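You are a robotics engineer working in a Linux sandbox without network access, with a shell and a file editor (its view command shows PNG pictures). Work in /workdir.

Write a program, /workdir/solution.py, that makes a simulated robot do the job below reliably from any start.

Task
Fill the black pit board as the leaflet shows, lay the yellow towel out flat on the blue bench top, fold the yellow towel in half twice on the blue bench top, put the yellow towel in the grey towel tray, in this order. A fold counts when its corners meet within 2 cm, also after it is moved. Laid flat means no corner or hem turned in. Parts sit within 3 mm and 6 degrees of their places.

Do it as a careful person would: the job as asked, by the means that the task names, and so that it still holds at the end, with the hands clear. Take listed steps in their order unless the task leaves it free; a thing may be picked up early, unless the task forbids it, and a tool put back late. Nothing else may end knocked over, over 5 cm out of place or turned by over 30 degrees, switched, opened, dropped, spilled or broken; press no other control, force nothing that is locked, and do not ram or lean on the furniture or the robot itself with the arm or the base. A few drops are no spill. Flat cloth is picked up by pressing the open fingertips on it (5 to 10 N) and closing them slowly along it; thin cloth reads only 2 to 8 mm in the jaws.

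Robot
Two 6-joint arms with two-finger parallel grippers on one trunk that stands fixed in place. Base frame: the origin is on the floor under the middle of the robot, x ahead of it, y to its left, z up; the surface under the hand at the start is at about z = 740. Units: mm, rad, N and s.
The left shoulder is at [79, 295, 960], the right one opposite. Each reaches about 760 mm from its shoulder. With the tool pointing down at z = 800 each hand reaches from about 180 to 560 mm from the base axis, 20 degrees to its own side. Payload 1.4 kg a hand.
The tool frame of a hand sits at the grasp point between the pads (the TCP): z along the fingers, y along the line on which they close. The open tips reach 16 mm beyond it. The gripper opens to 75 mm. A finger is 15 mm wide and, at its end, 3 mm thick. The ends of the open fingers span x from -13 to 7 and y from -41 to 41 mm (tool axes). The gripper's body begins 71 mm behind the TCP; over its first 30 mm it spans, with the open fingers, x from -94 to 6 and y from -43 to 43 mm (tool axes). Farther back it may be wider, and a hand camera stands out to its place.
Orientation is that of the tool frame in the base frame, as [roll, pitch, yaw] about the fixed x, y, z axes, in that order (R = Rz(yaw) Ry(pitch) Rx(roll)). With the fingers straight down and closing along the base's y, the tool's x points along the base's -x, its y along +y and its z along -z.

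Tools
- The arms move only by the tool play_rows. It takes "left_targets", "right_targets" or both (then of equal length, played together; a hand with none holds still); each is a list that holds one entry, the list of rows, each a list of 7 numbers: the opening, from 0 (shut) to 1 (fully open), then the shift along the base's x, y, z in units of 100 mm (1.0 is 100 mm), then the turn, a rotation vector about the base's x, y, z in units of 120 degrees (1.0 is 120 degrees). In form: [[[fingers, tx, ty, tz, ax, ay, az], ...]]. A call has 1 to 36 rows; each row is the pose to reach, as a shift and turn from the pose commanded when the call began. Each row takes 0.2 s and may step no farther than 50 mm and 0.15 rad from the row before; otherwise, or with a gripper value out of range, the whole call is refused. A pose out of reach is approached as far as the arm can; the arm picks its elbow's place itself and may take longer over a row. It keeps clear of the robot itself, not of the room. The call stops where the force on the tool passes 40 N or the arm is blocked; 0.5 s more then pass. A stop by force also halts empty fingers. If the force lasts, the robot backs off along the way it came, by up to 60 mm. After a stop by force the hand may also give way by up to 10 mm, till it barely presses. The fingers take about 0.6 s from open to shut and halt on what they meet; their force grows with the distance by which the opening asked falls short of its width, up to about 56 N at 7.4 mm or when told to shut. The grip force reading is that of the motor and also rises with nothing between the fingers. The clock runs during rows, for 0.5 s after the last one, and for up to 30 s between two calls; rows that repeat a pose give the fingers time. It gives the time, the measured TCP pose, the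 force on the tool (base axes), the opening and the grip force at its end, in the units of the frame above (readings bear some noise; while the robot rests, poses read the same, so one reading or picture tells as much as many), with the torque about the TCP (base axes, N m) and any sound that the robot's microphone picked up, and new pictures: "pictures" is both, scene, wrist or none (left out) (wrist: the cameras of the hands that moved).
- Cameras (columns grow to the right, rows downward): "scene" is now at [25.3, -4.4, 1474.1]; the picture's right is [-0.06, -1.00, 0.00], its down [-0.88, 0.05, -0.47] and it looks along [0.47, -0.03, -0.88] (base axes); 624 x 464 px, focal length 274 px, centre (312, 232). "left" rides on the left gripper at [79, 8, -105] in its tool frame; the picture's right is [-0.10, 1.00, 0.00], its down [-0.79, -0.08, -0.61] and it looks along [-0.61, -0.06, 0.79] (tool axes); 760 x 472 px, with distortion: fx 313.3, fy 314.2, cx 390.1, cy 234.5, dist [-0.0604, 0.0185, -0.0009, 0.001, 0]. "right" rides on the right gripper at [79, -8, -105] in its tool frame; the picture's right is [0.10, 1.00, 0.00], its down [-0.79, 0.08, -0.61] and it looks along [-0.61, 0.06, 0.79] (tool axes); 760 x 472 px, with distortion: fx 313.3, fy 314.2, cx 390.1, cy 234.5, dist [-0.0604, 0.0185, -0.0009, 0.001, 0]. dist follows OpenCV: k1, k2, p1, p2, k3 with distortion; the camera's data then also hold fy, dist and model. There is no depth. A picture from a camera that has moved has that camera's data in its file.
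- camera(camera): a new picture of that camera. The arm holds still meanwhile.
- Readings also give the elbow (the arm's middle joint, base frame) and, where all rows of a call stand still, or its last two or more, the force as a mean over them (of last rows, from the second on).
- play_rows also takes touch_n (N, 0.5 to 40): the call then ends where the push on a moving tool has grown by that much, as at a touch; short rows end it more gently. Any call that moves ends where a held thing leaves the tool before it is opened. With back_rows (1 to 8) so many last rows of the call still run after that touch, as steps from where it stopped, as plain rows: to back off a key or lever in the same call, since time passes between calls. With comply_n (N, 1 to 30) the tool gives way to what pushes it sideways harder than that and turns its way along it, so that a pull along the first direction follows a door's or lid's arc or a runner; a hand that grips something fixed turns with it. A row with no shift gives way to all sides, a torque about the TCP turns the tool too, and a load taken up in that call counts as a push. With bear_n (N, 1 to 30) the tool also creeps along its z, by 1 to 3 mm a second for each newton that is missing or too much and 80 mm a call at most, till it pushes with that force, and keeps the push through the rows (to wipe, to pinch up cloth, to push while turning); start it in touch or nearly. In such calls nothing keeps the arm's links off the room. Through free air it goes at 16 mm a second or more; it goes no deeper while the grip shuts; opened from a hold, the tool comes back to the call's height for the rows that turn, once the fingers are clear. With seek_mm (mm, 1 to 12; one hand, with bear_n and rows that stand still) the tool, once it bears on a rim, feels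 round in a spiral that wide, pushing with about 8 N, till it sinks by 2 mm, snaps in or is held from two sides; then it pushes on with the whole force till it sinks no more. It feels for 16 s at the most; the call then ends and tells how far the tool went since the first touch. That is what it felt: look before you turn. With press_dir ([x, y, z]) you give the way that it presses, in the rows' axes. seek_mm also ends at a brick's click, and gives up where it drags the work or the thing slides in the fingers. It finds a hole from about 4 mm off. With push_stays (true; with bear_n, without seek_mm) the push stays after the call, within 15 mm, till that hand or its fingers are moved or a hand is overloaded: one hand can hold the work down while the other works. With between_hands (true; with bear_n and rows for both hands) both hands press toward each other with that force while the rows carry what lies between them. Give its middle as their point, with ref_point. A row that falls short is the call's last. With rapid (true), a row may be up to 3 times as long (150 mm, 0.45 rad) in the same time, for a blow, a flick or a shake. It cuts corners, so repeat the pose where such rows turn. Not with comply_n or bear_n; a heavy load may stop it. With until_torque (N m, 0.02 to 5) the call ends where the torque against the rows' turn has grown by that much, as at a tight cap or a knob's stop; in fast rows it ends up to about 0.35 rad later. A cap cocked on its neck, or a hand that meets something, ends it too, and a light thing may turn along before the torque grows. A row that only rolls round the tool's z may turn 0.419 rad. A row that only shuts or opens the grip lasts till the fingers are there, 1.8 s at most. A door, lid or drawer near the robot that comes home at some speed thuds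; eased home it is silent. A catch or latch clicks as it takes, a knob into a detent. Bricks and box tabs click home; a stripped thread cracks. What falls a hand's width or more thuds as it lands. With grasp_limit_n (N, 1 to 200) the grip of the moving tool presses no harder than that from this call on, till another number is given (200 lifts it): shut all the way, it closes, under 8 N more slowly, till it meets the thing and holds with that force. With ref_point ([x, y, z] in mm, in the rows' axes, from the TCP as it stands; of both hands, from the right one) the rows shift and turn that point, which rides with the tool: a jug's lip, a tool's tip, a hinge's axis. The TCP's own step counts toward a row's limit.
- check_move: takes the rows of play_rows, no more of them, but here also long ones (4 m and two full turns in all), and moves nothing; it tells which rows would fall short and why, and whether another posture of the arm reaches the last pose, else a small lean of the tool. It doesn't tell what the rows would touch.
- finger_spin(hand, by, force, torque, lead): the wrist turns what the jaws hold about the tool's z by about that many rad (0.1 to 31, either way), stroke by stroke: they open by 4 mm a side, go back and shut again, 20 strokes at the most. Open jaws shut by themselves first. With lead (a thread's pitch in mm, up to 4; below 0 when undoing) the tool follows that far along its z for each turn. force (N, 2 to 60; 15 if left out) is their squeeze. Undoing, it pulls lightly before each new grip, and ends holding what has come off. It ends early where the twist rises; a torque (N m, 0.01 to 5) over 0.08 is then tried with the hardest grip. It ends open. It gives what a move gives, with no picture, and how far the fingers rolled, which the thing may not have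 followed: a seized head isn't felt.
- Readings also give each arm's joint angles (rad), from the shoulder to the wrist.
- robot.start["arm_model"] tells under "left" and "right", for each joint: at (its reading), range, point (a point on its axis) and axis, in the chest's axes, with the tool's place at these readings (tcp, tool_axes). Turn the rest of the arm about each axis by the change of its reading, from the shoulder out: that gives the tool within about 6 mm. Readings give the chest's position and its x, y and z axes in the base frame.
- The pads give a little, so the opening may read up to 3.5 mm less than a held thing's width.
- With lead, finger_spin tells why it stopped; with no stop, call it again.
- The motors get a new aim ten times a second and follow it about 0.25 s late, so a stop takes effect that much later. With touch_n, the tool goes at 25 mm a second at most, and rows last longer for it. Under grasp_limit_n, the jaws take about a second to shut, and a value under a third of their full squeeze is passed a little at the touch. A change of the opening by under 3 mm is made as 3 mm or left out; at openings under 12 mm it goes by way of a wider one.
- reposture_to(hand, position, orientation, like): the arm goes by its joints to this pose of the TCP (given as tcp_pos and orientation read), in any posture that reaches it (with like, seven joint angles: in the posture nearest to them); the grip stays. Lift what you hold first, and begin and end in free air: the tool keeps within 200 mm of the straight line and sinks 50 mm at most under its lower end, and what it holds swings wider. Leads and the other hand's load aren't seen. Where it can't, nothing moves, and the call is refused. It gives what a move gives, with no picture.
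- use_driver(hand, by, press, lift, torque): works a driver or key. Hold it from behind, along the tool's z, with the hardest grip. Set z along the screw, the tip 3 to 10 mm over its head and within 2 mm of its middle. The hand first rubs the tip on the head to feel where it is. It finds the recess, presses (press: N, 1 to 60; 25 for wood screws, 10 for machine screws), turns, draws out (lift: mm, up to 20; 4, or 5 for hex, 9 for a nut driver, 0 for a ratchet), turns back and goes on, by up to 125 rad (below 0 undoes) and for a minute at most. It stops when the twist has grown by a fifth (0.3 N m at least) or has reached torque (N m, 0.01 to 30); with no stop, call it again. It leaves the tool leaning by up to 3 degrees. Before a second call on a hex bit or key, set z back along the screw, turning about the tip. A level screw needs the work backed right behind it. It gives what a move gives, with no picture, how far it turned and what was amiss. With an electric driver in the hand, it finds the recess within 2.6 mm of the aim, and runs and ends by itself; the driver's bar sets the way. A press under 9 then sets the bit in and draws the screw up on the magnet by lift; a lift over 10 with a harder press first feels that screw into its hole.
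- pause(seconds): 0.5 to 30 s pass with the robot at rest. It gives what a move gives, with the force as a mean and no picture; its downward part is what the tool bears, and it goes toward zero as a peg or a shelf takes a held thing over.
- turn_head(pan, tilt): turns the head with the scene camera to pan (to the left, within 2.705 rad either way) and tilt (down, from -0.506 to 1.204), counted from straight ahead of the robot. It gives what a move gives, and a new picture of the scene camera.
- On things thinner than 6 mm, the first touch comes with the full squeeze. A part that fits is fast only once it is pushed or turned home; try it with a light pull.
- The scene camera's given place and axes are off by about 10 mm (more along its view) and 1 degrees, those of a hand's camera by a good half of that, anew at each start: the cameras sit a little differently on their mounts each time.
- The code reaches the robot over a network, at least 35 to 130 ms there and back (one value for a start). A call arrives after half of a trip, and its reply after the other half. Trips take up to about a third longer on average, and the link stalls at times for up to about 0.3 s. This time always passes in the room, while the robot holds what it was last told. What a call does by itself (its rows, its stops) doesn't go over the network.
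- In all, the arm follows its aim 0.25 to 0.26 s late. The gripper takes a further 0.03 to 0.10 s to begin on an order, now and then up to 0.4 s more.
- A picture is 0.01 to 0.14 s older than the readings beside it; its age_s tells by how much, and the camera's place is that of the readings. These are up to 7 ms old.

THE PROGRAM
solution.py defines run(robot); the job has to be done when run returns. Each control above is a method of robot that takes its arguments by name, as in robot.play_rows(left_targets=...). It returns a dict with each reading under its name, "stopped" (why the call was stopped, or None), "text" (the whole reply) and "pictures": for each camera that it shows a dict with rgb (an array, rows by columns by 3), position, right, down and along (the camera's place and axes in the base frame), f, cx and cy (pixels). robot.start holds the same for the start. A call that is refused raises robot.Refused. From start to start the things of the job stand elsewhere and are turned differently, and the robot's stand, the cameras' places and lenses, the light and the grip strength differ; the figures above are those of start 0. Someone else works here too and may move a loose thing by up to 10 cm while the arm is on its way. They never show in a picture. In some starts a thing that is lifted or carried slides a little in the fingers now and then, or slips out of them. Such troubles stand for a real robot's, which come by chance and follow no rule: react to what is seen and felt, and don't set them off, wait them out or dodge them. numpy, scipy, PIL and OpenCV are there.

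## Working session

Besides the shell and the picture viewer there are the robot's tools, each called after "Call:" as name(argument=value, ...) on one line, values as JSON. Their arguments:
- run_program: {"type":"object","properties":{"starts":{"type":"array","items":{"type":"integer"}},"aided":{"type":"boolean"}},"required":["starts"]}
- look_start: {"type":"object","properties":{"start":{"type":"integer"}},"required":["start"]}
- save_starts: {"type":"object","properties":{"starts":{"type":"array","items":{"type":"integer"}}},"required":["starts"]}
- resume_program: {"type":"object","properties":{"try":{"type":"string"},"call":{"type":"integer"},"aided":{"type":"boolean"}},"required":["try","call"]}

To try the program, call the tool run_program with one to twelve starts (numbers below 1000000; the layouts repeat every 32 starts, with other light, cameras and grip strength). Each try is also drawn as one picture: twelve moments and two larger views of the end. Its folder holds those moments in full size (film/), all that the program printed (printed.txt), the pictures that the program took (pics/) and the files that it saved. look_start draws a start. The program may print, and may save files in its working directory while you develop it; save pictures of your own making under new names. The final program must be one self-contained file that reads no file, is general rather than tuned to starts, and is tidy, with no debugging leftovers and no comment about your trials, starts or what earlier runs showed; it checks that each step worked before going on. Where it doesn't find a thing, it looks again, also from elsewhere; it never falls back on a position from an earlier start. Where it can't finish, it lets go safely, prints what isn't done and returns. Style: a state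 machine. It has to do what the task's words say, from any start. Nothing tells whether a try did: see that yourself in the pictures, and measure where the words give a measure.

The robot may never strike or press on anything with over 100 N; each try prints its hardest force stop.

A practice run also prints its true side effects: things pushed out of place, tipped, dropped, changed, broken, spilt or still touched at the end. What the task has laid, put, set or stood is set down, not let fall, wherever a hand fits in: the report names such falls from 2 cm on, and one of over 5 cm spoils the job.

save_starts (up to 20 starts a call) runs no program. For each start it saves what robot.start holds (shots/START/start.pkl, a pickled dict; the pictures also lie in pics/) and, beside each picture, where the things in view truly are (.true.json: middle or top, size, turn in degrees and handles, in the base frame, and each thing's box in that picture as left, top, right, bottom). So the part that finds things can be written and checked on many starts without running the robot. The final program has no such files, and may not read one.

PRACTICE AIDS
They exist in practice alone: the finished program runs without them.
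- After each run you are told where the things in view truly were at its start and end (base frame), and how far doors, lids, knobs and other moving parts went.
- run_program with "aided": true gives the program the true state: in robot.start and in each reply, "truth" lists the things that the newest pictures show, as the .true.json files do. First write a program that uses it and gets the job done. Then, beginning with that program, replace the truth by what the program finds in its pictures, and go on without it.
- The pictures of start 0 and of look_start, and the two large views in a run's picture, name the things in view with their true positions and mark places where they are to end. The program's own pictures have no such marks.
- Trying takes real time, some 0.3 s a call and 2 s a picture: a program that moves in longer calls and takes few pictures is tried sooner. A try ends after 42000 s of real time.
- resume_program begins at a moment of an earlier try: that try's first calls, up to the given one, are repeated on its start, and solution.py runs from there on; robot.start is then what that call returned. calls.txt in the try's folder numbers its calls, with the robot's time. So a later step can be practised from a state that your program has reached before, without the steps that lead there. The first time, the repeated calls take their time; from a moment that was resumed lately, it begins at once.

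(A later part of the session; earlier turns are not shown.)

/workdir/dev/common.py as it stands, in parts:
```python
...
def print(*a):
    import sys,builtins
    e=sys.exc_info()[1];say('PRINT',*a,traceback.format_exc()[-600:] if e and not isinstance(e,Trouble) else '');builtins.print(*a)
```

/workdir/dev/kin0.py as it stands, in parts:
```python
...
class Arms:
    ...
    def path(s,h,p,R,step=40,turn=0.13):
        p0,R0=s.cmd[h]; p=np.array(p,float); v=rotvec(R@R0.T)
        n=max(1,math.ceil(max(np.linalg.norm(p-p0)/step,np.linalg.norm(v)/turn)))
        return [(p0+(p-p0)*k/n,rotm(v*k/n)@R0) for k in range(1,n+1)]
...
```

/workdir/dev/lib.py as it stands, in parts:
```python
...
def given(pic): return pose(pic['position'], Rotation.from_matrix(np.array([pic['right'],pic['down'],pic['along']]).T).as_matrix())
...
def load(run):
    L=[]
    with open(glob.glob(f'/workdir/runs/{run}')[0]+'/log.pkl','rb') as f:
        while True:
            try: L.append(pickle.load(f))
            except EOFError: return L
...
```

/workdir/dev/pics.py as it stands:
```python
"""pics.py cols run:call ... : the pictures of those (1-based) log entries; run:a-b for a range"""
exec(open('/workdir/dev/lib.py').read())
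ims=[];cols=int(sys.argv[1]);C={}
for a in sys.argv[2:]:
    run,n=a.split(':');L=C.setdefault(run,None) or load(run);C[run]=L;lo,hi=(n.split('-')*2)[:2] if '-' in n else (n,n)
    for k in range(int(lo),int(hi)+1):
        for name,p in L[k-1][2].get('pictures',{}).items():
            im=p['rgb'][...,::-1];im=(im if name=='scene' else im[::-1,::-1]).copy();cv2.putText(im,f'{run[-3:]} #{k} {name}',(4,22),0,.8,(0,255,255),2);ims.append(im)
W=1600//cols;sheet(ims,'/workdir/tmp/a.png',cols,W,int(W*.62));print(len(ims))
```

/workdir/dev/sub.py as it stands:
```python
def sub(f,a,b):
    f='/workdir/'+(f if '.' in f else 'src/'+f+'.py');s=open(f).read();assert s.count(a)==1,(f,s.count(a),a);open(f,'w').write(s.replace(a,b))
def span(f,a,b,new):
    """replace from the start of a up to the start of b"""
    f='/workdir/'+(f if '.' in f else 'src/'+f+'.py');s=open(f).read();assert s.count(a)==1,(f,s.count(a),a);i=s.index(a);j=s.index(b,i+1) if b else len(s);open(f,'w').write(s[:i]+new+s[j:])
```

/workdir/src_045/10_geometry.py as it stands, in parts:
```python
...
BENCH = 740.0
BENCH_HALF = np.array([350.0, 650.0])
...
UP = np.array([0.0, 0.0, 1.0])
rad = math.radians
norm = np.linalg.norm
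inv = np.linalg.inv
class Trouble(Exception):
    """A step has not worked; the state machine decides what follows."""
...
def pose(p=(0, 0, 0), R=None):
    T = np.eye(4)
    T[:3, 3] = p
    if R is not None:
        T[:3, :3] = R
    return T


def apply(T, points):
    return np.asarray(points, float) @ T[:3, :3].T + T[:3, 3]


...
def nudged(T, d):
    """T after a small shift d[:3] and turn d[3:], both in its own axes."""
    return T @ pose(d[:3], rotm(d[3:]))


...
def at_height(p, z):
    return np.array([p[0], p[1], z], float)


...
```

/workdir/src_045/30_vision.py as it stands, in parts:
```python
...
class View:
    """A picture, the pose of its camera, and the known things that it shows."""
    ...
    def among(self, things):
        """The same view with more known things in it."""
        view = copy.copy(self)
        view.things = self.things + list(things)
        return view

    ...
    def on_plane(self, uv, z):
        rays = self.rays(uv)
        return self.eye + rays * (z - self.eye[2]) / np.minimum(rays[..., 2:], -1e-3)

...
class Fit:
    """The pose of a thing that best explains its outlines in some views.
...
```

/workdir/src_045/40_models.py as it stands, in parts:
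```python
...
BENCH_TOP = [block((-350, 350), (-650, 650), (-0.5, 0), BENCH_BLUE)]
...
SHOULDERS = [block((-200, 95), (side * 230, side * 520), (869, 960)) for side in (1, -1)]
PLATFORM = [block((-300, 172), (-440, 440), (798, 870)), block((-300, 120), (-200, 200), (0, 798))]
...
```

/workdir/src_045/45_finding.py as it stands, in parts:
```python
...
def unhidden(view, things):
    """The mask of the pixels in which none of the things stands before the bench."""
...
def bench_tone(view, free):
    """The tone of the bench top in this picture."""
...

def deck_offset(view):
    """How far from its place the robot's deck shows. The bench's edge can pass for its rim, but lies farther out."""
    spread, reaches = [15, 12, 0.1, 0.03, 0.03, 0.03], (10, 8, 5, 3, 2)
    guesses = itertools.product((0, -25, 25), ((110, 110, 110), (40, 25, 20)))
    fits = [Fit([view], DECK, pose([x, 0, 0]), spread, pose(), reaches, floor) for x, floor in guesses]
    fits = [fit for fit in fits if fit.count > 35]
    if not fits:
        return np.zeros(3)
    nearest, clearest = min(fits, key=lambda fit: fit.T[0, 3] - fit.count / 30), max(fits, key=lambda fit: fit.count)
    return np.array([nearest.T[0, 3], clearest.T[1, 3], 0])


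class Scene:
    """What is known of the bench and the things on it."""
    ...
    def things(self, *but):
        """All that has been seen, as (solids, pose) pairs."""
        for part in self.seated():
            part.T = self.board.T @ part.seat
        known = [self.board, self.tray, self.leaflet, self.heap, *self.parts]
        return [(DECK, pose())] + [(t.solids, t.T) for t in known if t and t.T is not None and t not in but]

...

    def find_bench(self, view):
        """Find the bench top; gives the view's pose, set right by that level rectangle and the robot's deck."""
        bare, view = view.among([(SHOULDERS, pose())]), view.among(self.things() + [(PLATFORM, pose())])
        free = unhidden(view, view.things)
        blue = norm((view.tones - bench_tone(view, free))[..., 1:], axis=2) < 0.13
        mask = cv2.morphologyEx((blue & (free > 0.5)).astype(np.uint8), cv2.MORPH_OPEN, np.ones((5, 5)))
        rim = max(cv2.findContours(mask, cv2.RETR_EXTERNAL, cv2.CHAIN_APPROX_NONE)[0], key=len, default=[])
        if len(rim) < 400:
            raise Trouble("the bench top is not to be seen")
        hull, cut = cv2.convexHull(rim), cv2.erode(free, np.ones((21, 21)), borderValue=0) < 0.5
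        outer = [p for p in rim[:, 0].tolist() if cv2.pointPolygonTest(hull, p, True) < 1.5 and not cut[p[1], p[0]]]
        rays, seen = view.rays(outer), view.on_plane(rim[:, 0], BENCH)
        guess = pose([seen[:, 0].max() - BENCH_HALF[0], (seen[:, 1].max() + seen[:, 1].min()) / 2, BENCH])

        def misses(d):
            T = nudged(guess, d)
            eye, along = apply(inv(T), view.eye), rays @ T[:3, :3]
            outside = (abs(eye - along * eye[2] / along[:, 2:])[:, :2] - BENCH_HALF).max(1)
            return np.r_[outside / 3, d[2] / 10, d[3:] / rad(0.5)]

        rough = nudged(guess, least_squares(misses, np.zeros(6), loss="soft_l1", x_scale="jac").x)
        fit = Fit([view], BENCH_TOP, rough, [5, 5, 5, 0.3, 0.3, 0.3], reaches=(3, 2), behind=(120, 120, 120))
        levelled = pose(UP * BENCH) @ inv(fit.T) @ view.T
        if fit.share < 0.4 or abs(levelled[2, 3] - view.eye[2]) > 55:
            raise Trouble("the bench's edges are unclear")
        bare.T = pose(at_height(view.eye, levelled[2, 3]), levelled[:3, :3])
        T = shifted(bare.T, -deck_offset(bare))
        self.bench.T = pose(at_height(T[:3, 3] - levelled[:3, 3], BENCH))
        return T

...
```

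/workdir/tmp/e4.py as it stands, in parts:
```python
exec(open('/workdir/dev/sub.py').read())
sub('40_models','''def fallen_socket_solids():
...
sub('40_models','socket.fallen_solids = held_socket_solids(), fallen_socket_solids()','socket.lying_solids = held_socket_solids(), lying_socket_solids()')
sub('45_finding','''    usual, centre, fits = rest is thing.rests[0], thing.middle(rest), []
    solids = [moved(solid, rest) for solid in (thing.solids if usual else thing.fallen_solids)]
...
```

```bash
cd /workdir; python - <<'E'
exec(open('/workdir/dev/sub.py').read())
span('45_finding','    def find_bench(self, view):','        bare.T = pose(at_height(view.eye','''    def find_bench(self, view):
        """Find the bench top; gives the view's pose, set right by that level rectangle and the robot's deck."""
        bare, view = view.among([(SHOULDERS, pose())]), view.among(self.things() + [(PLATFORM, pose())])
        free = unhidden(view, view.things)
        fits = [bench_fit(view, free, tolerance) for tolerance in (0.13, 0.09, 0.06)]
        fits = [fit for fit in fits if fit and fit.share > 0.4 and fit.T[2, 2] > math.cos(rad(4.5))]
        if not fits:
            raise Trouble("the bench's edges are unclear")
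        levelled = pose(UP * BENCH) @ inv(max(fits, key=merit).T) @ view.T
''')
sub('45_finding','def deck_offset(view):','''def bench_fit(view, free, tolerance):
    """The bench top's outline, starting from the patch that has its colour within a tolerance; or None."""
    blue = norm((view.tones - bench_tone(view, free))[..., 1:], axis=2) < tolerance
    mask = cv2.morphologyEx((blue & (free > 0.5)).astype(np.uint8), cv2.MORPH_OPEN, np.ones((5, 5)))
    rim = max(cv2.findContours(mask, cv2.RETR_EXTERNAL, cv2.CHAIN_APPROX_NONE)[0], key=len, default=[])
    if len(rim) < 400:
        return None
    hull, cut = cv2.convexHull(rim), cv2.erode(free, np.ones((21, 21)), borderValue=0) < 0.5
    outer = [p for p in rim[:, 0].tolist() if cv2.pointPolygonTest(hull, p, True) < 1.5 and not cut[p[1], p[0]]]
    rays, seen = view.rays(outer), view.on_plane(rim[:, 0], BENCH)
    guess = pose([seen[:, 0].max() - BENCH_HALF[0], (seen[:, 1].max() + seen[:, 1].min()) / 2, BENCH])

    def misses(d):
        T = nudged(guess, d)
        eye, along = apply(inv(T), view.eye), rays @ T[:3, :3]
        outside = (abs(eye - along * eye[2] / along[:, 2:])[:, :2] - BENCH_HALF).max(1)
        return np.r_[outside / 3, d[2] / 10, d[3:] / rad(0.5)]

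    rough = nudged(guess, least_squares(misses, np.zeros(6), loss="soft_l1", x_scale="jac").x)
    fit = Fit([view], BENCH_TOP, rough, [5, 5, 5, 0.3, 0.3, 0.3], reaches=(3, 2), behind=(120, 120, 120))
    return fit if abs(apply(inv(fit.T), view.eye)[2] + BENCH - view.eye[2]) < 55 else None


def deck_offset(view):''')
E
cat > tmp/hb.py <<'E'
exec(open('/workdir/dev/lib.py').read())
from PIL import Image
part=int(sys.argv[1])
runs=[r for r in sorted(glob.glob('/workdir/runs/0[34][0-9]_start*')) if int(os.path.basename(r)[:3])>=36][part::2]
seen=set()
for r in runs:
    s=int(r.split('start')[1])
    if s in seen: continue
    seen.add(s)
    fs=[f for f in sorted(glob.glob(r+'/pics/00[5-9]_scene.json'))][:1]
    if s==516: fs=[r+'/pics/%03d_scene.json'%k for k in (5,13,21,37,75)]
    for f in fs:
        p=json.load(open(f));p['rgb']=np.array(Image.open(f[:-4]+'png'))[...,:3]
        v=View(p,given(p));view=v.among(Scene().things()+[(PLATFORM,pose())]);free=unhidden(view,view.things);out=[]
        for t in (.13,.09,.06):
            F=bench_fit(view,free,t)
            out.append('none'.ljust(34) if not F else '%.2f %3d %4.0f %5.0f %4.0f tilt %.1f |'%(F.share,F.count,*F.T[:3,3],np.degrees(np.arccos(F.T[2,2]))))
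        print(s%32,s,*out,flush=True)
E
time (python tmp/hb.py 0 > tmp/hb0.txt & python tmp/hb.py 1 > tmp/hb1.txt; wait); sort -n tmp/hb0.txt tmp/hb1.txt
```

```text
0 320 0.84 168  556    44  751 tilt 1.0 | 0.84 168  556    44  751 tilt 1.0 | 0.84 168  556    43  751 tilt 1.0 |
0 352 0.85 173  536    37  760 tilt 0.6 | 0.85 173  536    37  760 tilt 0.5 | 0.85 172  537    37  760 tilt 0.6 |
0 384 0.85 170  551    38  727 tilt 0.5 | 0.85 170  552    37  727 tilt 0.5 | 0.85 170  551    38  727 tilt 0.6 |
0 480 0.85 170  533    42  730 tilt 0.5 | 0.85 170  533    42  730 tilt 0.6 | 0.85 169  533    42  730 tilt 0.6 |
1 321 0.89 252  653    82  739 tilt 0.7 | 0.89 252  653    81  738 tilt 0.7 | 0.89 252  653    82  738 tilt 0.7 |
1 353 0.88 262  649    66  725 tilt 0.6 | 0.88 262  649    66  725 tilt 0.7 | 0.88 262  649    66  725 tilt 0.6 |
1 385 0.87 262  660    67  737 tilt 0.4 | 0.87 262  660    68  737 tilt 0.4 | 0.87 262  660    67  737 tilt 0.4 |
1 513 0.87 252  633    69  749 tilt 1.6 | 0.87 252  633    69  749 tilt 1.6 | 0.87 252  633    69  749 tilt 1.6 |
2 354 0.85 155  546  -127  747 tilt 0.4 | 0.84 154  546  -128  748 tilt 0.3 | 0.84 153  546  -127  747 tilt 0.4 |
2 386 0.86 190  554  -106  751 tilt 0.5 | 0.85 189  555  -107  751 tilt 0.5 | 0.86 191  555  -106  751 tilt 0.5 |
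2 482 0.85 171  536  -116  745 tilt 0.4 | 0.86 173  537  -116  744 tilt 0.5 | 0.86 173  537  -116  744 tilt 0.5 |
3 323 0.83 161  553    76  745 tilt 0.8 | 0.83 161  553    76  745 tilt 0.8 | 0.83 161  553    76  745 tilt 0.8 |
3 419 0.83 167  529    87  744 tilt 0.2 | 0.83 167  530    86  744 tilt 0.3 | 0.83 167  530    86  744 tilt 0.3 |
3 515 0.82 165  546    72  745 tilt 0.7 | 0.81 163  547    72  745 tilt 0.7 | 0.81 163  547    72  745 tilt 0.7 |
4 324 0.89 265  605   -86  759 tilt 1.3 | 0.89 265  605   -86  759 tilt 1.3 | 0.89 265  605   -86  759 tilt 1.3 |
4 356 0.90 271  609   -75  720 tilt 0.6 | 0.90 271  609   -74  720 tilt 0.7 | 0.90 271  609   -75  720 tilt 0.7 |
4 420 0.89 266  609   -64  735 tilt 0.7 | 0.89 268  609   -64  735 tilt 0.6 | 0.89 268  609   -64  735 tilt 0.6 |
4 516 0.57 171  577  -140  776 tilt 8.9 | 0.89 266  583   -74  742 tilt 0.6 | 0.88 265  583   -73  742 tilt 0.6 |
4 516 0.59 173  577  -147  775 tilt 9.3 | 0.88 257  583   -76  741 tilt 0.6 | 0.88 256  583   -75  741 tilt 0.6 |
4 516 0.62 182  582  -105  753 tilt 3.9 | 0.88 258  584   -77  742 tilt 0.6 | 0.88 258  584   -75  742 tilt 0.6 |
4 516 0.62 186  580  -125  763 tilt 6.5 | 0.89 267  583   -75  742 tilt 0.6 | 0.88 265  583   -74  742 tilt 0.5 |
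4 516 none                               0.87 262  583   -74  742 tilt 0.6 | 0.88 263  583   -74  742 tilt 0.6 |
5 325 0.89 268  642   -51  744 tilt 1.3 | 0.89 268  642   -51  744 tilt 1.2 | 0.89 268  642   -51  744 tilt 1.2 |
5 421 0.89 268  643   -70  754 tilt 1.1 | 0.89 268  643   -71  754 tilt 1.1 | 0.90 268  643   -70  754 tilt 1.0 |
5 453 0.89 267  640   -76  729 tilt 1.1 | 0.89 266  640   -77  729 tilt 1.1 | 0.89 267  640   -76  729 tilt 1.2 |
5 485 0.88 265  628   -66  759 tilt 0.7 | 0.88 265  628   -66  759 tilt 0.7 | 0.88 264  628   -65  759 tilt 0.7 |
6 390 0.88 264  581    16  742 tilt 0.8 | 0.88 265  581    16  742 tilt 0.9 | 0.89 266  581    16  742 tilt 0.9 |
6 518 0.88 264  591    26  758 tilt 0.1 | 0.88 265  591    27  758 tilt 0.0 | 0.88 265  591    27  758 tilt 0.1 |
7 359 0.87 195  556    24  733 tilt 1.0 | 0.87 195  556    24  733 tilt 1.0 | 0.87 195  556    24  733 tilt 1.1 |
7 391 0.82 164  550    34  739 tilt 0.5 | 0.81 162  550    33  739 tilt 0.6 | 0.79 158  550    34  739 tilt 0.5 |
8 328 0.74 149  550   -21  754 tilt 0.7 | 0.74 149  550   -19  754 tilt 0.6 | 0.73 148  551   -18  754 tilt 0.5 |
8 424 0.82 165  538   -18  748 tilt 0.3 | 0.82 164  538   -18  748 tilt 0.3 | 0.82 164  538   -18  748 tilt 0.3 |
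8 488 0.82 164  556    -8  748 tilt 1.0 | 0.81 162  556    -8  748 tilt 1.0 | 0.83 167  556    -7  747 tilt 0.9 |
9 329 0.90 270  602    20  736 tilt 0.5 | 0.90 270  602    20  736 tilt 0.5 | 0.90 270  602    20  736 tilt 0.5 |
9 361 0.90 269  635    26  738 tilt 1.1 | 0.90 270  635    26  738 tilt 1.1 | 0.90 269  635    26  738 tilt 1.1 |
9 425 0.90 271  614    25  736 tilt 0.7 | 0.90 270  614    25  736 tilt 0.6 | 0.90 271  614    26  736 tilt 0.7 |
9 521 0.87 261  595    19  717 tilt 1.0 | 0.88 262  595    19  717 tilt 1.1 | 0.88 263  595    19  717 tilt 1.1 |
10 394 0.78 136  503  -130  743 tilt 1.0 | 0.78 136  503  -130  743 tilt 0.9 | 0.77 134  503  -130  743 tilt 0.9 |
11 427 0.86 173  505   -25  748 tilt 0.6 | 0.85 172  505   -23  748 tilt 0.6 | 0.86 173  506   -25  748 tilt 0.6 |
11 491 0.85 172  497   -24  760 tilt 0.7 | 0.85 173  497   -23  760 tilt 0.7 | 0.85 172  497   -25  760 tilt 0.7 |
12 460 0.89 260  588    26  749 tilt 0.7 | 0.90 262  588    25  749 tilt 0.6 | 0.89 260  588    27  749 tilt 0.9 |
12 524 0.89 266  599    32  736 tilt 0.1 | 0.88 265  599    32  736 tilt 0.0 | 0.88 265  599    32  736 tilt 0.0 |
13 397 0.88 257  590  -105  740 tilt 0.5 | 0.88 258  590  -105  740 tilt 0.6 | 0.88 257  590  -105  740 tilt 0.6 |
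14 430 0.87 262  587   -26  745 tilt 0.4 | 0.88 264  587   -25  745 tilt 0.4 | 0.87 262  587   -26  745 tilt 0.4 |
14 494 0.89 267  588   -43  751 tilt 1.2 | 0.91 272  588   -41  751 tilt 1.4 | 0.90 269  588   -42  751 tilt 1.3 |
15 463 0.84 170  540   -60  759 tilt 1.1 | 0.84 170  541   -60  759 tilt 1.1 | 0.84 170  541   -60  759 tilt 1.0 |
15 527 0.85 170  539   -67  737 tilt 1.3 | 0.85 170  539   -67  737 tilt 1.3 | 0.85 170  539   -67  737 tilt 1.4 |
16 400 0.92 276  631   -79  754 tilt 0.2 | 0.92 276  631   -78  754 tilt 0.2 | 0.92 276  631   -79  754 tilt 0.2 |
16 464 0.90 270  636   -69  745 tilt 0.2 | 0.90 269  636   -69  745 tilt 0.2 | 0.90 270  636   -69  745 tilt 0.2 |
16 528 0.90 251  651   -79  726 tilt 0.3 | 0.90 251  651   -79  726 tilt 0.3 | 0.90 250  651   -78  726 tilt 0.4 |
17 337 0.87 215  557  -122  745 tilt 0.9 | 0.86 215  557  -122  745 tilt 0.9 | 0.86 213  557  -121  745 tilt 0.8 |
17 369 0.86 175  543  -144  754 tilt 1.2 | 0.86 176  543  -143  754 tilt 1.3 | 0.87 177  543  -143  754 tilt 1.3 |
17 401 0.83 161  549  -120  737 tilt 0.4 | 0.83 161  549  -121  737 tilt 0.4 | 0.82 160  549  -120  737 tilt 0.3 |
17 497 0.84 197  556  -119  740 tilt 0.2 | 0.84 197  556  -120  740 tilt 0.3 | 0.83 195  556  -120  740 tilt 0.2 |
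18 466 0.89 257  594  -132  757 tilt 0.3 | 0.89 259  594  -131  757 tilt 0.3 | 0.89 258  594  -131  757 tilt 0.3 |
19 435 0.82 165  515    35  736 tilt 0.3 | 0.82 165  515    35  736 tilt 0.3 | 0.82 164  515    36  736 tilt 0.2 |
19 499 0.83 167  501    24  742 tilt 0.7 | 0.83 166  501    25  742 tilt 0.8 | 0.83 166  501    25  742 tilt 0.8 |
20 340 0.90 271  635    16  744 tilt 0.8 | 0.90 270  635    16  744 tilt 0.8 | 0.90 270  635    16  744 tilt 0.8 |
20 372 0.90 270  658    20  752 tilt 1.0 | 0.90 269  658    20  752 tilt 1.0 | 0.90 270  658    20  751 tilt 1.0 |
20 404 0.90 263  647    37  752 tilt 0.9 | 0.91 265  646    40  752 tilt 0.7 | 0.91 264  647    37  752 tilt 0.9 |
20 436 0.91 274  659    16  752 tilt 1.6 | 0.91 273  659    17  752 tilt 1.6 | 0.91 273  659    17  751 tilt 1.6 |
20 468 0.91 268  662    47  725 tilt 1.2 | 0.91 268  662    46  725 tilt 1.2 | 0.91 268  662    47  725 tilt 1.2 |
20 532 0.91 274  628    41  745 tilt 0.5 | 0.91 273  628    41  745 tilt 0.6 | 0.91 273  628    41  745 tilt 0.6 |
21 469 0.90 242  561    35  740 tilt 0.6 | 0.90 242  561    35  740 tilt 0.5 | 0.90 241  561    34  740 tilt 0.6 |
22 342 0.84 170  539    33  763 tilt 0.3 | 0.84 170  540    33  763 tilt 0.2 | 0.84 170  540    33  763 tilt 0.2 |
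22 438 0.88 176  549    38  747 tilt 0.7 | 0.87 175  549    38  747 tilt 0.7 | 0.88 177  549    39  747 tilt 0.6 |
22 502 0.89 268  567    35  749 tilt 1.4 | 0.89 268  567    35  749 tilt 1.4 | 0.89 268  567    34  749 tilt 1.4 |
23 471 0.81 163  548   -41  746 tilt 1.6 | 0.82 164  547   -40  746 tilt 1.7 | 0.82 165  548   -41  746 tilt 1.7 |
23 535 0.84 168  540   -25  742 tilt 0.6 | 0.84 168  540   -26  742 tilt 0.6 | 0.84 168  540   -25  742 tilt 0.7 |
24 472 0.89 267  598   188  740 tilt 0.3 | 0.89 266  598   188  740 tilt 0.3 | 0.89 267  598   188  740 tilt 0.3 |
25 377 0.81 161  490    30  745 tilt 0.6 | 0.81 162  490    31  745 tilt 0.6 | 0.83 166  490    30  745 tilt 0.6 |
25 409 0.84 170  487    31  748 tilt 0.6 | 0.84 170  487    31  748 tilt 0.6 | 0.84 170  488    31  748 tilt 0.6 |
25 537 0.82 164  504    47  762 tilt 1.1 | 0.82 165  504    48  762 tilt 1.1 | 0.82 165  504    48  762 tilt 1.1 |
26 378 0.82 134  469  -232  756 tilt 0.9 | 0.83 135  469  -233  757 tilt 0.9 | 0.82 134  469  -233  757 tilt 0.9 |
26 442 0.82 149  483  -234  730 tilt 1.0 | 0.82 149  483  -234  730 tilt 1.0 | 0.82 149  483  -233  730 tilt 1.1 |
26 506 0.78 154  497  -218  748 tilt 0.3 | 0.79 156  497  -219  748 tilt 0.4 | 0.78 154  497  -217  747 tilt 0.2 |
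27 347 0.85 255  600   169  727 tilt 0.4 | 0.85 255  601   169  727 tilt 0.4 | 0.85 255  600   169  727 tilt 0.4 |
27 379 0.89 245  572   202  755 tilt 1.3 | 0.89 245  572   202  756 tilt 1.3 | 0.88 242  572   202  755 tilt 1.3 |
27 411 0.85 255  597   196  737 tilt 0.5 | 0.85 256  597   197  737 tilt 0.4 | 0.85 255  597   195  737 tilt 0.5 |
27 475 0.90 252  604   178  756 tilt 0.5 | 0.90 251  604   179  756 tilt 0.4 | 0.90 252  604   179  756 tilt 0.4 |
27 507 0.87 251  621   166  738 tilt 1.7 | 0.87 251  621   166  738 tilt 1.7 | 0.87 251  621   167  738 tilt 1.7 |
28 476 0.84 236  563  -172  752 tilt 1.0 | 0.84 236  563  -172  752 tilt 1.0 | 0.84 236  563  -172  752 tilt 1.0 |
29 445 0.85 171  552  -114  743 tilt 0.4 | 0.85 170  553  -114  743 tilt 0.4 | 0.85 170  552  -114  743 tilt 0.4 |
29 541 0.84 169  525  -139  736 tilt 1.1 | 0.84 169  526  -138  735 tilt 1.2 | 0.84 169  526  -139  736 tilt 1.2 |
30 350 0.87 256  589   172  728 tilt 0.7 | 0.87 257  589   172  728 tilt 0.7 | 0.87 256  589   172  728 tilt 0.7 |
30 382 0.87 258  597   186  734 tilt 1.2 | 0.87 260  597   186  734 tilt 1.2 | 0.87 258  597   186  734 tilt 1.3 |
31 479 0.87 253  579  -141  738 tilt 1.1 | 0.88 254  579  -142  738 tilt 1.1 | 0.87 253  579  -141  738 tilt 1.2 |
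31 511 0.87 252  594  -113  729 tilt 1.2 | 0.87 251  595  -112  729 tilt 1.2 | 0.87 250  594  -112  729 tilt 1.2 |
real	0m8.099s
user	0m14.813s
sys	0m0.254s
```

```bash
cd /workdir; python - <<'E'
exec(open('/workdir/dev/sub.py').read())
sub('45_finding','fit.share > 0.4 and fit.T[2, 2] > math.cos(rad(4.5))','fit.share > 0.5 and fit.T[2, 2] > math.cos(rad(3.5))')
E
cat dev/towel_log.py dev/hook.py dev/common.py dev/build.sh; grep -v "^  " runs/045_start528/log.txt | tail -60 | cut -c1-220
```

```text
def corners_now():
    t=_TRUTH['yellow towel'][-1];return np.array(t['own_corners'])+getattr(_J[0],'frame',0),t
def cs():
    if not _TRUTH: return ''
    J=_J[0];c=corners_now()[0];d=cdist(c,c)
    if d.max()<90:
        c=c[np.argsort(c[:,2])];return 'at %s rel %s GAP %.0f flat %.0f'%((c[0]-[0,0,740]).round().astype(int).tolist(),(c[1:]-c[0]).round().astype(int).tolist(),d.max(),cdist(c[:,:2],c[:,:2]).max())
    if np.sort(d,1)[:,1].max()<60:
        P=sorted({tuple(sorted((i,np.argsort(d[i])[1]),key=lambda k:c[k,2])) for i in range(4)},key=lambda p:-c[p[0],1])
        return 'pairs '+' '.join('%s+%s'%((c[a]-[0,0,740]).round().astype(int).tolist(),(c[b]-c[a]).round().astype(int).tolist()) for a,b in P)
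    return str((c-[0,0,740]).round().astype(int).tolist())
def towel_note(label):
    J=_J[0];P=J.scene.towel
    if not P: return say(label,'no towel')
    q=P.quad();m='%s area %.3f sides %s flaw %.0f q01 %s'%(label,P.area/SHEET**2,norm(sides_of(q),axis=1).round().astype(int),P.flaw(),q[:2,:2].round().astype(int).tolist())
    if _TRUTH: m+=' | open %.2f %s'%(corners_now()[1]['lies_open'],cs())
    say(m.replace(', ',','))
def sty(T):
    h=bearing(np.cross(T[:3,1],UP));return '%d/%d/%d'%(round(math.degrees(h)),round(math.degrees(math.asin(T[:3,2]@level(h)))),round(math.degrees(math.asin(T[2,1]))))
def _ends(P): return (apply(P[-1],[0,0,16.2])-[0,0,740]).round().astype(int)
traced(Stroker,'displacement',lambda S,r,a,p:(a.hand[0],r[0][:2],round(float(r[1]),2)))
def tips_of(a): return apply(a.T,FINGERTIPS)
def _mname(m): return [k for k in ('CORNER','TIP','HEM','END','STACK','WALL') if globals()[k] is m][0]
_sw=Stroker.sweep_shut
def _sweep(S,paths,m):
    b=[(tips_of(a)-apply(P[0],[0,0,16.2])).round().astype(int).tolist() for a,P in paths.items()];c=cs();_sw(S,paths,m)
    say('shut',_mname(m),[(a.hand[0],_ends(P[1:2])[:2].tolist(),sty(P[0]),sty(P[-1]),'miss',e,(tips_of(a)-apply(P[1],[0,0,16.2])).round().astype(int).tolist(),a.width) for (a,P),e in zip(paths.items(),b)],'was',c)
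Stroker.sweep_shut=_sweep
_lift=Rig.lift
def _lift2(R,arms):
    r=_lift(R,arms)
    if _J[0].stroker.pinching: say('lifted',[(a.width,_ends([a.T]).tolist()) for a in arms],cs());[R.hand_view(a) for a in arms]
    return r
Rig.lift=_lift2
traced(Stroker,'pinch',lambda *a:None)
traced(Stroker,'carry',lambda S,r,paths,*a,**k:(S.rig.head_view() and [(a.hand[0],_ends(P).tolist(),(a.T[:3,3]-P[-1][:3,3]).round(),a.width) for a,P in paths.items()],cs()))
traced(Folder,'see_corners',lambda F,r,t,g:(None if r is None else r[:,:2].round().tolist(),'guess',g[:,:2].round().tolist()))
_rel=Stroker.release
def _release(S,o): say('letgo',[(a.hand[0],_ends([a.T]).tolist(),a.width) for a in S.pinching],cs());_rel(S,o)
Stroker.release=_release
traced(Spreader,'slide_tray',lambda F,r,s:s);traced(Spreader,'draw_near');traced(Spreader,'make_room',lambda F,r:(r[0].middle[:2],round(r[0].turn,1),r[1][:2]))
traced(Job,'see_towel',lambda J,r:towel_note('>'+r.__name__))
import pickle, time, traceback, os
np.set_printoptions(precision=1, suppress=True, linewidth=200)
_t0=time.time();_LOG=[];_NOW=[0.0];_TRUTH={};_LAST=[None]
def say(*a):
    with open('log.txt','a') as f: f.write(' '.join(map(str,('%4.0f %5.1f #%d'%(time.time()-_t0,_NOW[0],len(_LOG)),*a)))+'\n')
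_call=Rig.call
def _logged(self,control,**k):
    r=_call(self,control,**k);_NOW[0]=r.get('time',_NOW[0])
    for t in r.get('truth',[]): _TRUTH.setdefault(t['name'],[]).append(t)
    _LOG.append(1);_LAST[0]=r
    with open('log.pkl','ab') as f: pickle.dump((control,k,r,{h:dict(T=a.T,aim=a.aim,mount=a.mount,width=a.width,hold=a.hold) for h,a in self.arms.items()}),f)
    if r.get('stopped'): say('  stop:',r['stopped'])
    if 'leant' in r.get('text',''): say('  LEANT:',[l for l in r['text'].split('\n') if 'leant' in l])
    return r
Rig.call=_logged
START=int((__import__('re').findall(r'start(\d+)',os.getcwd())+['0'])[0])
NAMES={'socket':'wheel nut socket'}
def truth_of(name,near):
    c=[t for k,v in _TRUTH.items() if k.endswith(name) for t in v[-6:] if 'centre' in t][::-1]
    return min(c,key=lambda t:round(norm(np.array(t['centre'][:2])-near[:2])/20),default=None)
def traced(cls,name,after=None):
    f=getattr(cls,name)
    def g(self,*a,**k):
        t=time.process_time()
        try: r=f(self,*a,**k)
        except Trouble as e: say(name,'TROUBLE',e);raise
        m=after(self,r,*a,**k) if after else ''
        if m is not None: say(name,m)
        return r
    g.__name__=name;setattr(cls,name,g)
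def hold_text(arm):
    if arm.held is None: return 'empty'
    return '%s w%.1f hold %s tilt %.1f'%(arm.hand[0],arm.width,arm.hold[:3,3].round(1),np.degrees(np.arctan2(arm.hold[0,2],-arm.hold[2,2])))
def on_board(part):
    b=_TRUTH['black pit board'][-1];B=pose(at_height(b['centre'],BENCH),rz(rad(b['yaw'])));t=truth_of(part.name,apply(B,part.seat[:3,3]))
    return (apply(inv(B),t['centre'])-part.seat[:3,3]).round(1),t['tilt'],b['centre'],b['yaw']
def seat_note(H,r,arm):
    p=H.scene.seated()[-1];return p.name,on_board(p) if _TRUTH else ''
traced(Handler,'locate',lambda H,r,p,a:(p.name,r and (p.middle().round(),round(p.T[2,2],1)),r and _TRUTH and (truth_of(p.name,p.middle()) or {}).get('centre')))
traced(Handler,'confirm',lambda H,r,p,a:None if r else 'FAILED')
traced(Handler,'bring_nearer');traced(Handler,'set_upright');traced(Handler,'put_aside')
traced(Handler,'pick',lambda H,r,a,p,s:hold_text(a))
traced(Handler,'hand_over',lambda H,r,g,t,l:hold_text(t))
traced(Handler,'sight_seat',lambda H,r,a:(r,hold_text(a),apply(inv(H.scene.board.T),a.held.T[:3,3]).round(1)))
traced(Handler,'lower',lambda H,r,a,g:(round(r,1),a.force))
traced(Handler,'seat',seat_note);traced(Mover,'find_board',lambda M,r,a:M.scene.board.spot())
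_cal=calibrate
def calibrate(a,s):
    _cal(a,s);S=_J[0].scene
    say('calib',a.hand,[round(float(norm(offset(a.true(r)@rel,T)[:3])),1) for r,rel,T,w in s],a.shift,S.board.spot()[0],[p.name for p in S.parts if p.T is None])
_J=[];_ji=Job.__init__
def _init(s,r): _ji(s,r);_J.append(s)
Job.__init__=_init
traced(Handler,'astray',lambda H,r,p:[q.name for q in r]);traced(Handler,'at_home',lambda H,r,v,p:None if r is None or r>.6 else (p.name,round(r,2)));traced(Job,'recover');traced(Job,'get_ready');traced(Job,'seat_part',lambda J,r:None);traced(Job,'uncover_part')
def print(*a):
    import sys,builtins
    e=sys.exc_info()[1];say('PRINT',*a,traceback.format_exc()[-600:] if e and not isinstance(e,Trouble) else '');builtins.print(*a)
#!/bin/bash
# build.sh [dev files...] : concatenates src (+ dev additions) into solution.py
cd /workdir
python - "$@" <<'P'
import glob,sys
parts=[open(f).read().strip('\n') for f in sorted(glob.glob('src/[0-9]*.py'))+sys.argv[1:]]
open('solution.py','w').write('\n\n\n'.join(parts)+'\n')
compile(open('solution.py').read(),'solution.py','exec')
P
grep -hoE '^(def |class )?[A-Za-z_]+( =|\(|:)' src/[0-9]*.py | sed -E 's/^(def|class) //; s/( =|\(|:)//' | sort | uniq -d | sed 's/^/DUPLICATE /'
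2040 496.5 #356 letgo [('l', [374, -126, 22], 3.2)] [[501, -9, 3], [374, -125, 13], [539, -283, 3], [674, -32, 4]]
2118 504.9 #358 draw_near 
2132 509.0 #360 >lay_out area 0.634 sides [307 285 253 167] flaw 32 q01 [[306,-104],[552,-288]] | open 0.67 [[501,-9,3],[323,-104,3],[539,-283,3],[674,-32,4]]
2162 519.3 #363 displacement ('l', array([-2.5, -5. ]), 0.01)
2163 519.3 #364 displacement ('r', array([-5., -0.]), 0.01)
2273 531.2 #369 shut CORNER [('l', [365, -97], '-46/15/9', '-80/15/19', 'miss', [0, -1, 6], [-5, -6, -1], 0.0), ('r', [555, -247], '-40/15/9', '-80/15/19', 'miss', [2, 1, 1], [-4, -2, -8], 0.0)] was [[501, -9, 3], [323, 
2286 532.7 #370 lifted [(0.0, [363, -98, 24]), (0.0, [554, -248, 20])] [[501, -9, 3], [335, -84, 3], [541, -285, 3], [674, -31, 4]]
2289 532.7 #372 letgo [('l', [363, -98, 24], 0.0), ('r', [554, -248, 20], 0.0)] [[501, -9, 3], [335, -84, 3], [541, -285, 3], [674, -31, 4]]
2298 536.6 #374 pinch TROUBLE a pinch has not taken the layers it should
2298 536.6 #374 PRINT Setback: a pinch has not taken the layers it should. 
2301 537.6 #375 recover 
2314 541.7 #377 >lay_out area 0.624 sides [306 290 256 148] flaw 34 q01 [[321,-93],[550,-295]] | open 0.66 [[501,-9,3],[335,-84,3],[541,-285,3],[674,-31,4]]
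2338 550.8 #380 displacement ('l', array([-2.5, -2.5]), 0.01)
2340 550.8 #381 displacement ('r', array([-5. , -2.5]), 0.01)
2454 562.8 #386 shut CORNER [('l', [378, -80], '-52/15/9', '-80/15/19', 'miss', [1, -2, 5], [-1, -3, 1], 3.7), ('r', [557, -250], '-40/35/9', '-80/25/19', 'miss', [4, 2, 1], [2, -1, -8], 0.0)] was [[501, -9, 3], [336, -8
2470 564.2 #387 lifted [(3.7, [377, -80, 27]), (0.0, [553, -251, 11])] [[501, -9, 3], [359, -67, 29], [539, -285, 3], [674, -32, 4]]
2475 564.2 #389 letgo [('l', [377, -80, 27], 3.7), ('r', [553, -251, 11], 0.0)] [[501, -9, 3], [359, -67, 29], [539, -285, 3], [674, -32, 4]]
2502 568.2 #391 pinch TROUBLE a pinch has not taken the layers it should
2502 568.2 #391 PRINT Setback: a pinch has not taken the layers it should. 
2505 569.2 #392 recover 
2505 569.2 #392 see_towel TROUBLE there is no clear way for the arm
2505 569.2 #392 PRINT Setback: there is no clear way for the arm. 
2508 570.2 #393 recover 
2509 570.2 #393 see_towel TROUBLE there is no clear way for the arm
2509 570.2 #393 PRINT Setback: there is no clear way for the arm. 
2512 571.3 #394 recover 
2512 571.3 #394 see_towel TROUBLE there is no clear way for the arm
2512 571.3 #394 PRINT Setback: there is no clear way for the arm. 
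2516 572.4 #395 recover 
2516 572.4 #395 see_towel TROUBLE there is no clear way for the arm
2516 572.4 #395 PRINT Setback: there is no clear way for the arm. 
2519 573.4 #396 recover 
2519 573.4 #396 see_towel TROUBLE there is no clear way for the arm
2519 573.4 #396 PRINT Setback: there is no clear way for the arm. 
2523 574.5 #397 recover 
2523 574.5 #397 see_towel TROUBLE there is no clear way for the arm
2523 574.5 #397 PRINT Setback: there is no clear way for the arm. 
2526 575.5 #398 recover 
2526 575.5 #398 see_towel TROUBLE there is no clear way for the arm
2526 575.5 #398 PRINT Setback: there is no clear way for the arm. 
2529 576.6 #399 recover 
2530 576.6 #399 see_towel TROUBLE there is no clear way for the arm
2530 576.6 #399 PRINT Setback: there is no clear way for the arm. 
2533 577.7 #400 recover 
2533 577.7 #400 see_towel TROUBLE there is no clear way for the arm
2533 577.7 #400 PRINT Setback: there is no clear way for the arm. 
2537 578.7 #401 recover 
2537 578.7 #401 see_towel TROUBLE there is no clear way for the arm
2537 578.7 #401 PRINT Setback: there is no clear way for the arm. 
2540 579.8 #402 recover 
2541 579.8 #402 see_towel TROUBLE there is no clear way for the arm
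2541 579.8 #402 PRINT Setback: there is no clear way for the arm. 
2544 580.9 #403 recover 
2544 580.9 #403 see_towel TROUBLE there is no clear way for the arm
2544 580.9 #403 PRINT Setback: there is no clear way for the arm. 
2547 581.9 #404 recover 
2547 581.9 #404 see_towel TROUBLE there is no clear way for the arm
2547 581.9 #404 PRINT Setback: there is no clear way for the arm. 
2550 583.0 #405 PRINT Could not get clear: there is no clear way for the arm. 
2550 583.0 #405 PRINT Not done: the towel is not folded twice; the towel is not in the tray, or the tray is not back in its place. 
```

```bash
cd /workdir; grep -E "shut|lifted|>|draw_near|PRINT" runs/045_start528/log.txt | sed -n 1,40p | cut -c1-260 | sed 's/ was.*//' ; python dev/pics.py 3 045_start528:360 045_start528:364 045_start528:370-371 045_start528:388 045_start528:381; python dev/replay.py 045_start528 120 src_045
```

```text
1376 380.9 #296 >lay_out area 0.292 sides [185  82 203 218] flaw 26 q01 [[576,-30],[465,-178]] | open 0.33 [[492,-99,3],[479,-197,3],[727,-152,3],[553,-38,8]]
1480 401.7 #303 shut CORNER [('r', [514, -185], '103/25/-9', '47/25/0', 'miss', [3, 0, 1], [-6, -1, -6], 4.1)]
1494 403.1 #304 lifted [(4.1, [510, -184, 22])] [[480, -116, 8], [511, -189, 17], [737, -159, 3], [554, -27, 6]]
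1552 411.2 #309 draw_near 
1561 414.7 #311 >lay_out area 0.601 sides [308 290 238 164] flaw 34 q01 [[314,-79],[540,-289]] | open 0.64 [[500,-10,3],[335,-72,4],[533,-281,3],[674,-32,4]]
1648 435.8 #320 shut CORNER [('l', [376, -80], '-68/25/9', '-80/25/19', 'miss', [2, -3, 5], [-1, -4, 1], 3.5), ('r', [548, -246], '-41/25/9', '-80/25/19', 'miss', [5, 1, 1], [2, -2, -7], 0.0)]
1659 437.2 #321 lifted [(3.2, [373, -80, 23]), (0.0, [550, -248, 17])] [[501, -10, 3], [358, -67, 18], [535, -282, 3], [674, -32, 4]]
1681 441.1 #325 PRINT Setback: a pinch has not taken the layers it should. 
1697 445.9 #328 >lay_out area 0.607 sides [310 292 250 151] flaw 36 q01 [[317,-80],[544,-291]] | open 0.65 [[501,-10,3],[336,-72,7],[535,-282,3],[674,-32,4]]
1831 467.0 #337 shut CORNER [('l', [381, -75], '-61/25/9', '-80/25/19', 'miss', [3, -4, 5], [-1, -2, -2], 3.7), ('r', [552, -246], '-42/25/9', '-80/25/19', 'miss', [2, 1, 0], [0, -1, -8], 1.6)]
1851 468.9 #338 lifted [(3.7, [380, -74, 22]), (0.0, [550, -247, 17])] [[500, -10, 3], [362, -64, 13], [533, -281, 3], [674, -32, 4]]
1874 472.6 #342 PRINT Setback: a pinch has not taken the layers it should. 
1890 477.6 #345 >lay_out area 0.601 sides [311 292 247 149] flaw 35 q01 [[320,-72],[541,-292]] | open 0.64 [[501,-10,3],[339,-67,7],[533,-280,3],[674,-32,4]]
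1967 490.0 #352 shut CORNER [('l', [374, -81], '-104/15/9', '-47/25/0', 'miss', [1, -3, 5], [-6, 1, -2], 3.2)]
1981 491.6 #353 lifted [(3.2, [370, -80, 25])] [[501, -10, 3], [371, -76, 16], [533, -280, 3], [674, -32, 4]]
2118 504.9 #358 draw_near 
2132 509.0 #360 >lay_out area 0.634 sides [307 285 253 167] flaw 32 q01 [[306,-104],[552,-288]] | open 0.67 [[501,-9,3],[323,-104,3],[539,-283,3],[674,-32,4]]
2273 531.2 #369 shut CORNER [('l', [365, -97], '-46/15/9', '-80/15/19', 'miss', [0, -1, 6], [-5, -6, -1], 0.0), ('r', [555, -247], '-40/15/9', '-80/15/19', 'miss', [2, 1, 1], [-4, -2, -8], 0.0)]
2286 532.7 #370 lifted [(0.0, [363, -98, 24]), (0.0, [554, -248, 20])] [[501, -9, 3], [335, -84, 3], [541, -285, 3], [674, -31, 4]]
2298 536.6 #374 PRINT Setback: a pinch has not taken the layers it should. 
2314 541.7 #377 >lay_out area 0.624 sides [306 290 256 148] flaw 34 q01 [[321,-93],[550,-295]] | open 0.66 [[501,-9,3],[335,-84,3],[541,-285,3],[674,-31,4]]
2454 562.8 #386 shut CORNER [('l', [378, -80], '-52/15/9', '-80/15/19', 'miss', [1, -2, 5], [-1, -3, 1], 3.7), ('r', [557, -250], '-40/35/9', '-80/25/19', 'miss', [4, 2, 1], [2, -1, -8], 0.0)]
2470 564.2 #387 lifted [(3.7, [377, -80, 27]), (0.0, [553, -251, 11])] [[501, -9, 3], [359, -67, 29], [539, -285, 3], [674, -32, 4]]
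2502 568.2 #391 PRINT Setback: a pinch has not taken the layers it should. 
2505 569.2 #392 PRINT Setback: there is no clear way for the arm. 
2509 570.2 #393 PRINT Setback: there is no clear way for the arm. 
2512 571.3 #394 PRINT Setback: there is no clear way for the arm. 
2516 572.4 #395 PRINT Setback: there is no clear way for the arm. 
2519 573.4 #396 PRINT Setback: there is no clear way for the arm. 
2523 574.5 #397 PRINT Setback: there is no clear way for the arm. 
2526 575.5 #398 PRINT Setback: there is no clear way for the arm. 
2530 576.6 #399 PRINT Setback: there is no clear way for the arm. 
2533 577.7 #400 PRINT Setback: there is no clear way for the arm. 
2537 578.7 #401 PRINT Setback: there is no clear way for the arm. 
2541 579.8 #402 PRINT Setback: there is no clear way for the arm. 
2544 580.9 #403 PRINT Setback: there is no clear way for the arm. 
2547 581.9 #404 PRINT Setback: there is no clear way for the arm. 
2550 583.0 #405 PRINT Could not get clear: there is no clear way for the arm. 
2550 583.0 #405 PRINT Not done: the towel is not folded twice; the towel is not in the tray, or the tray is not back in its place. 
5
saved 120
```

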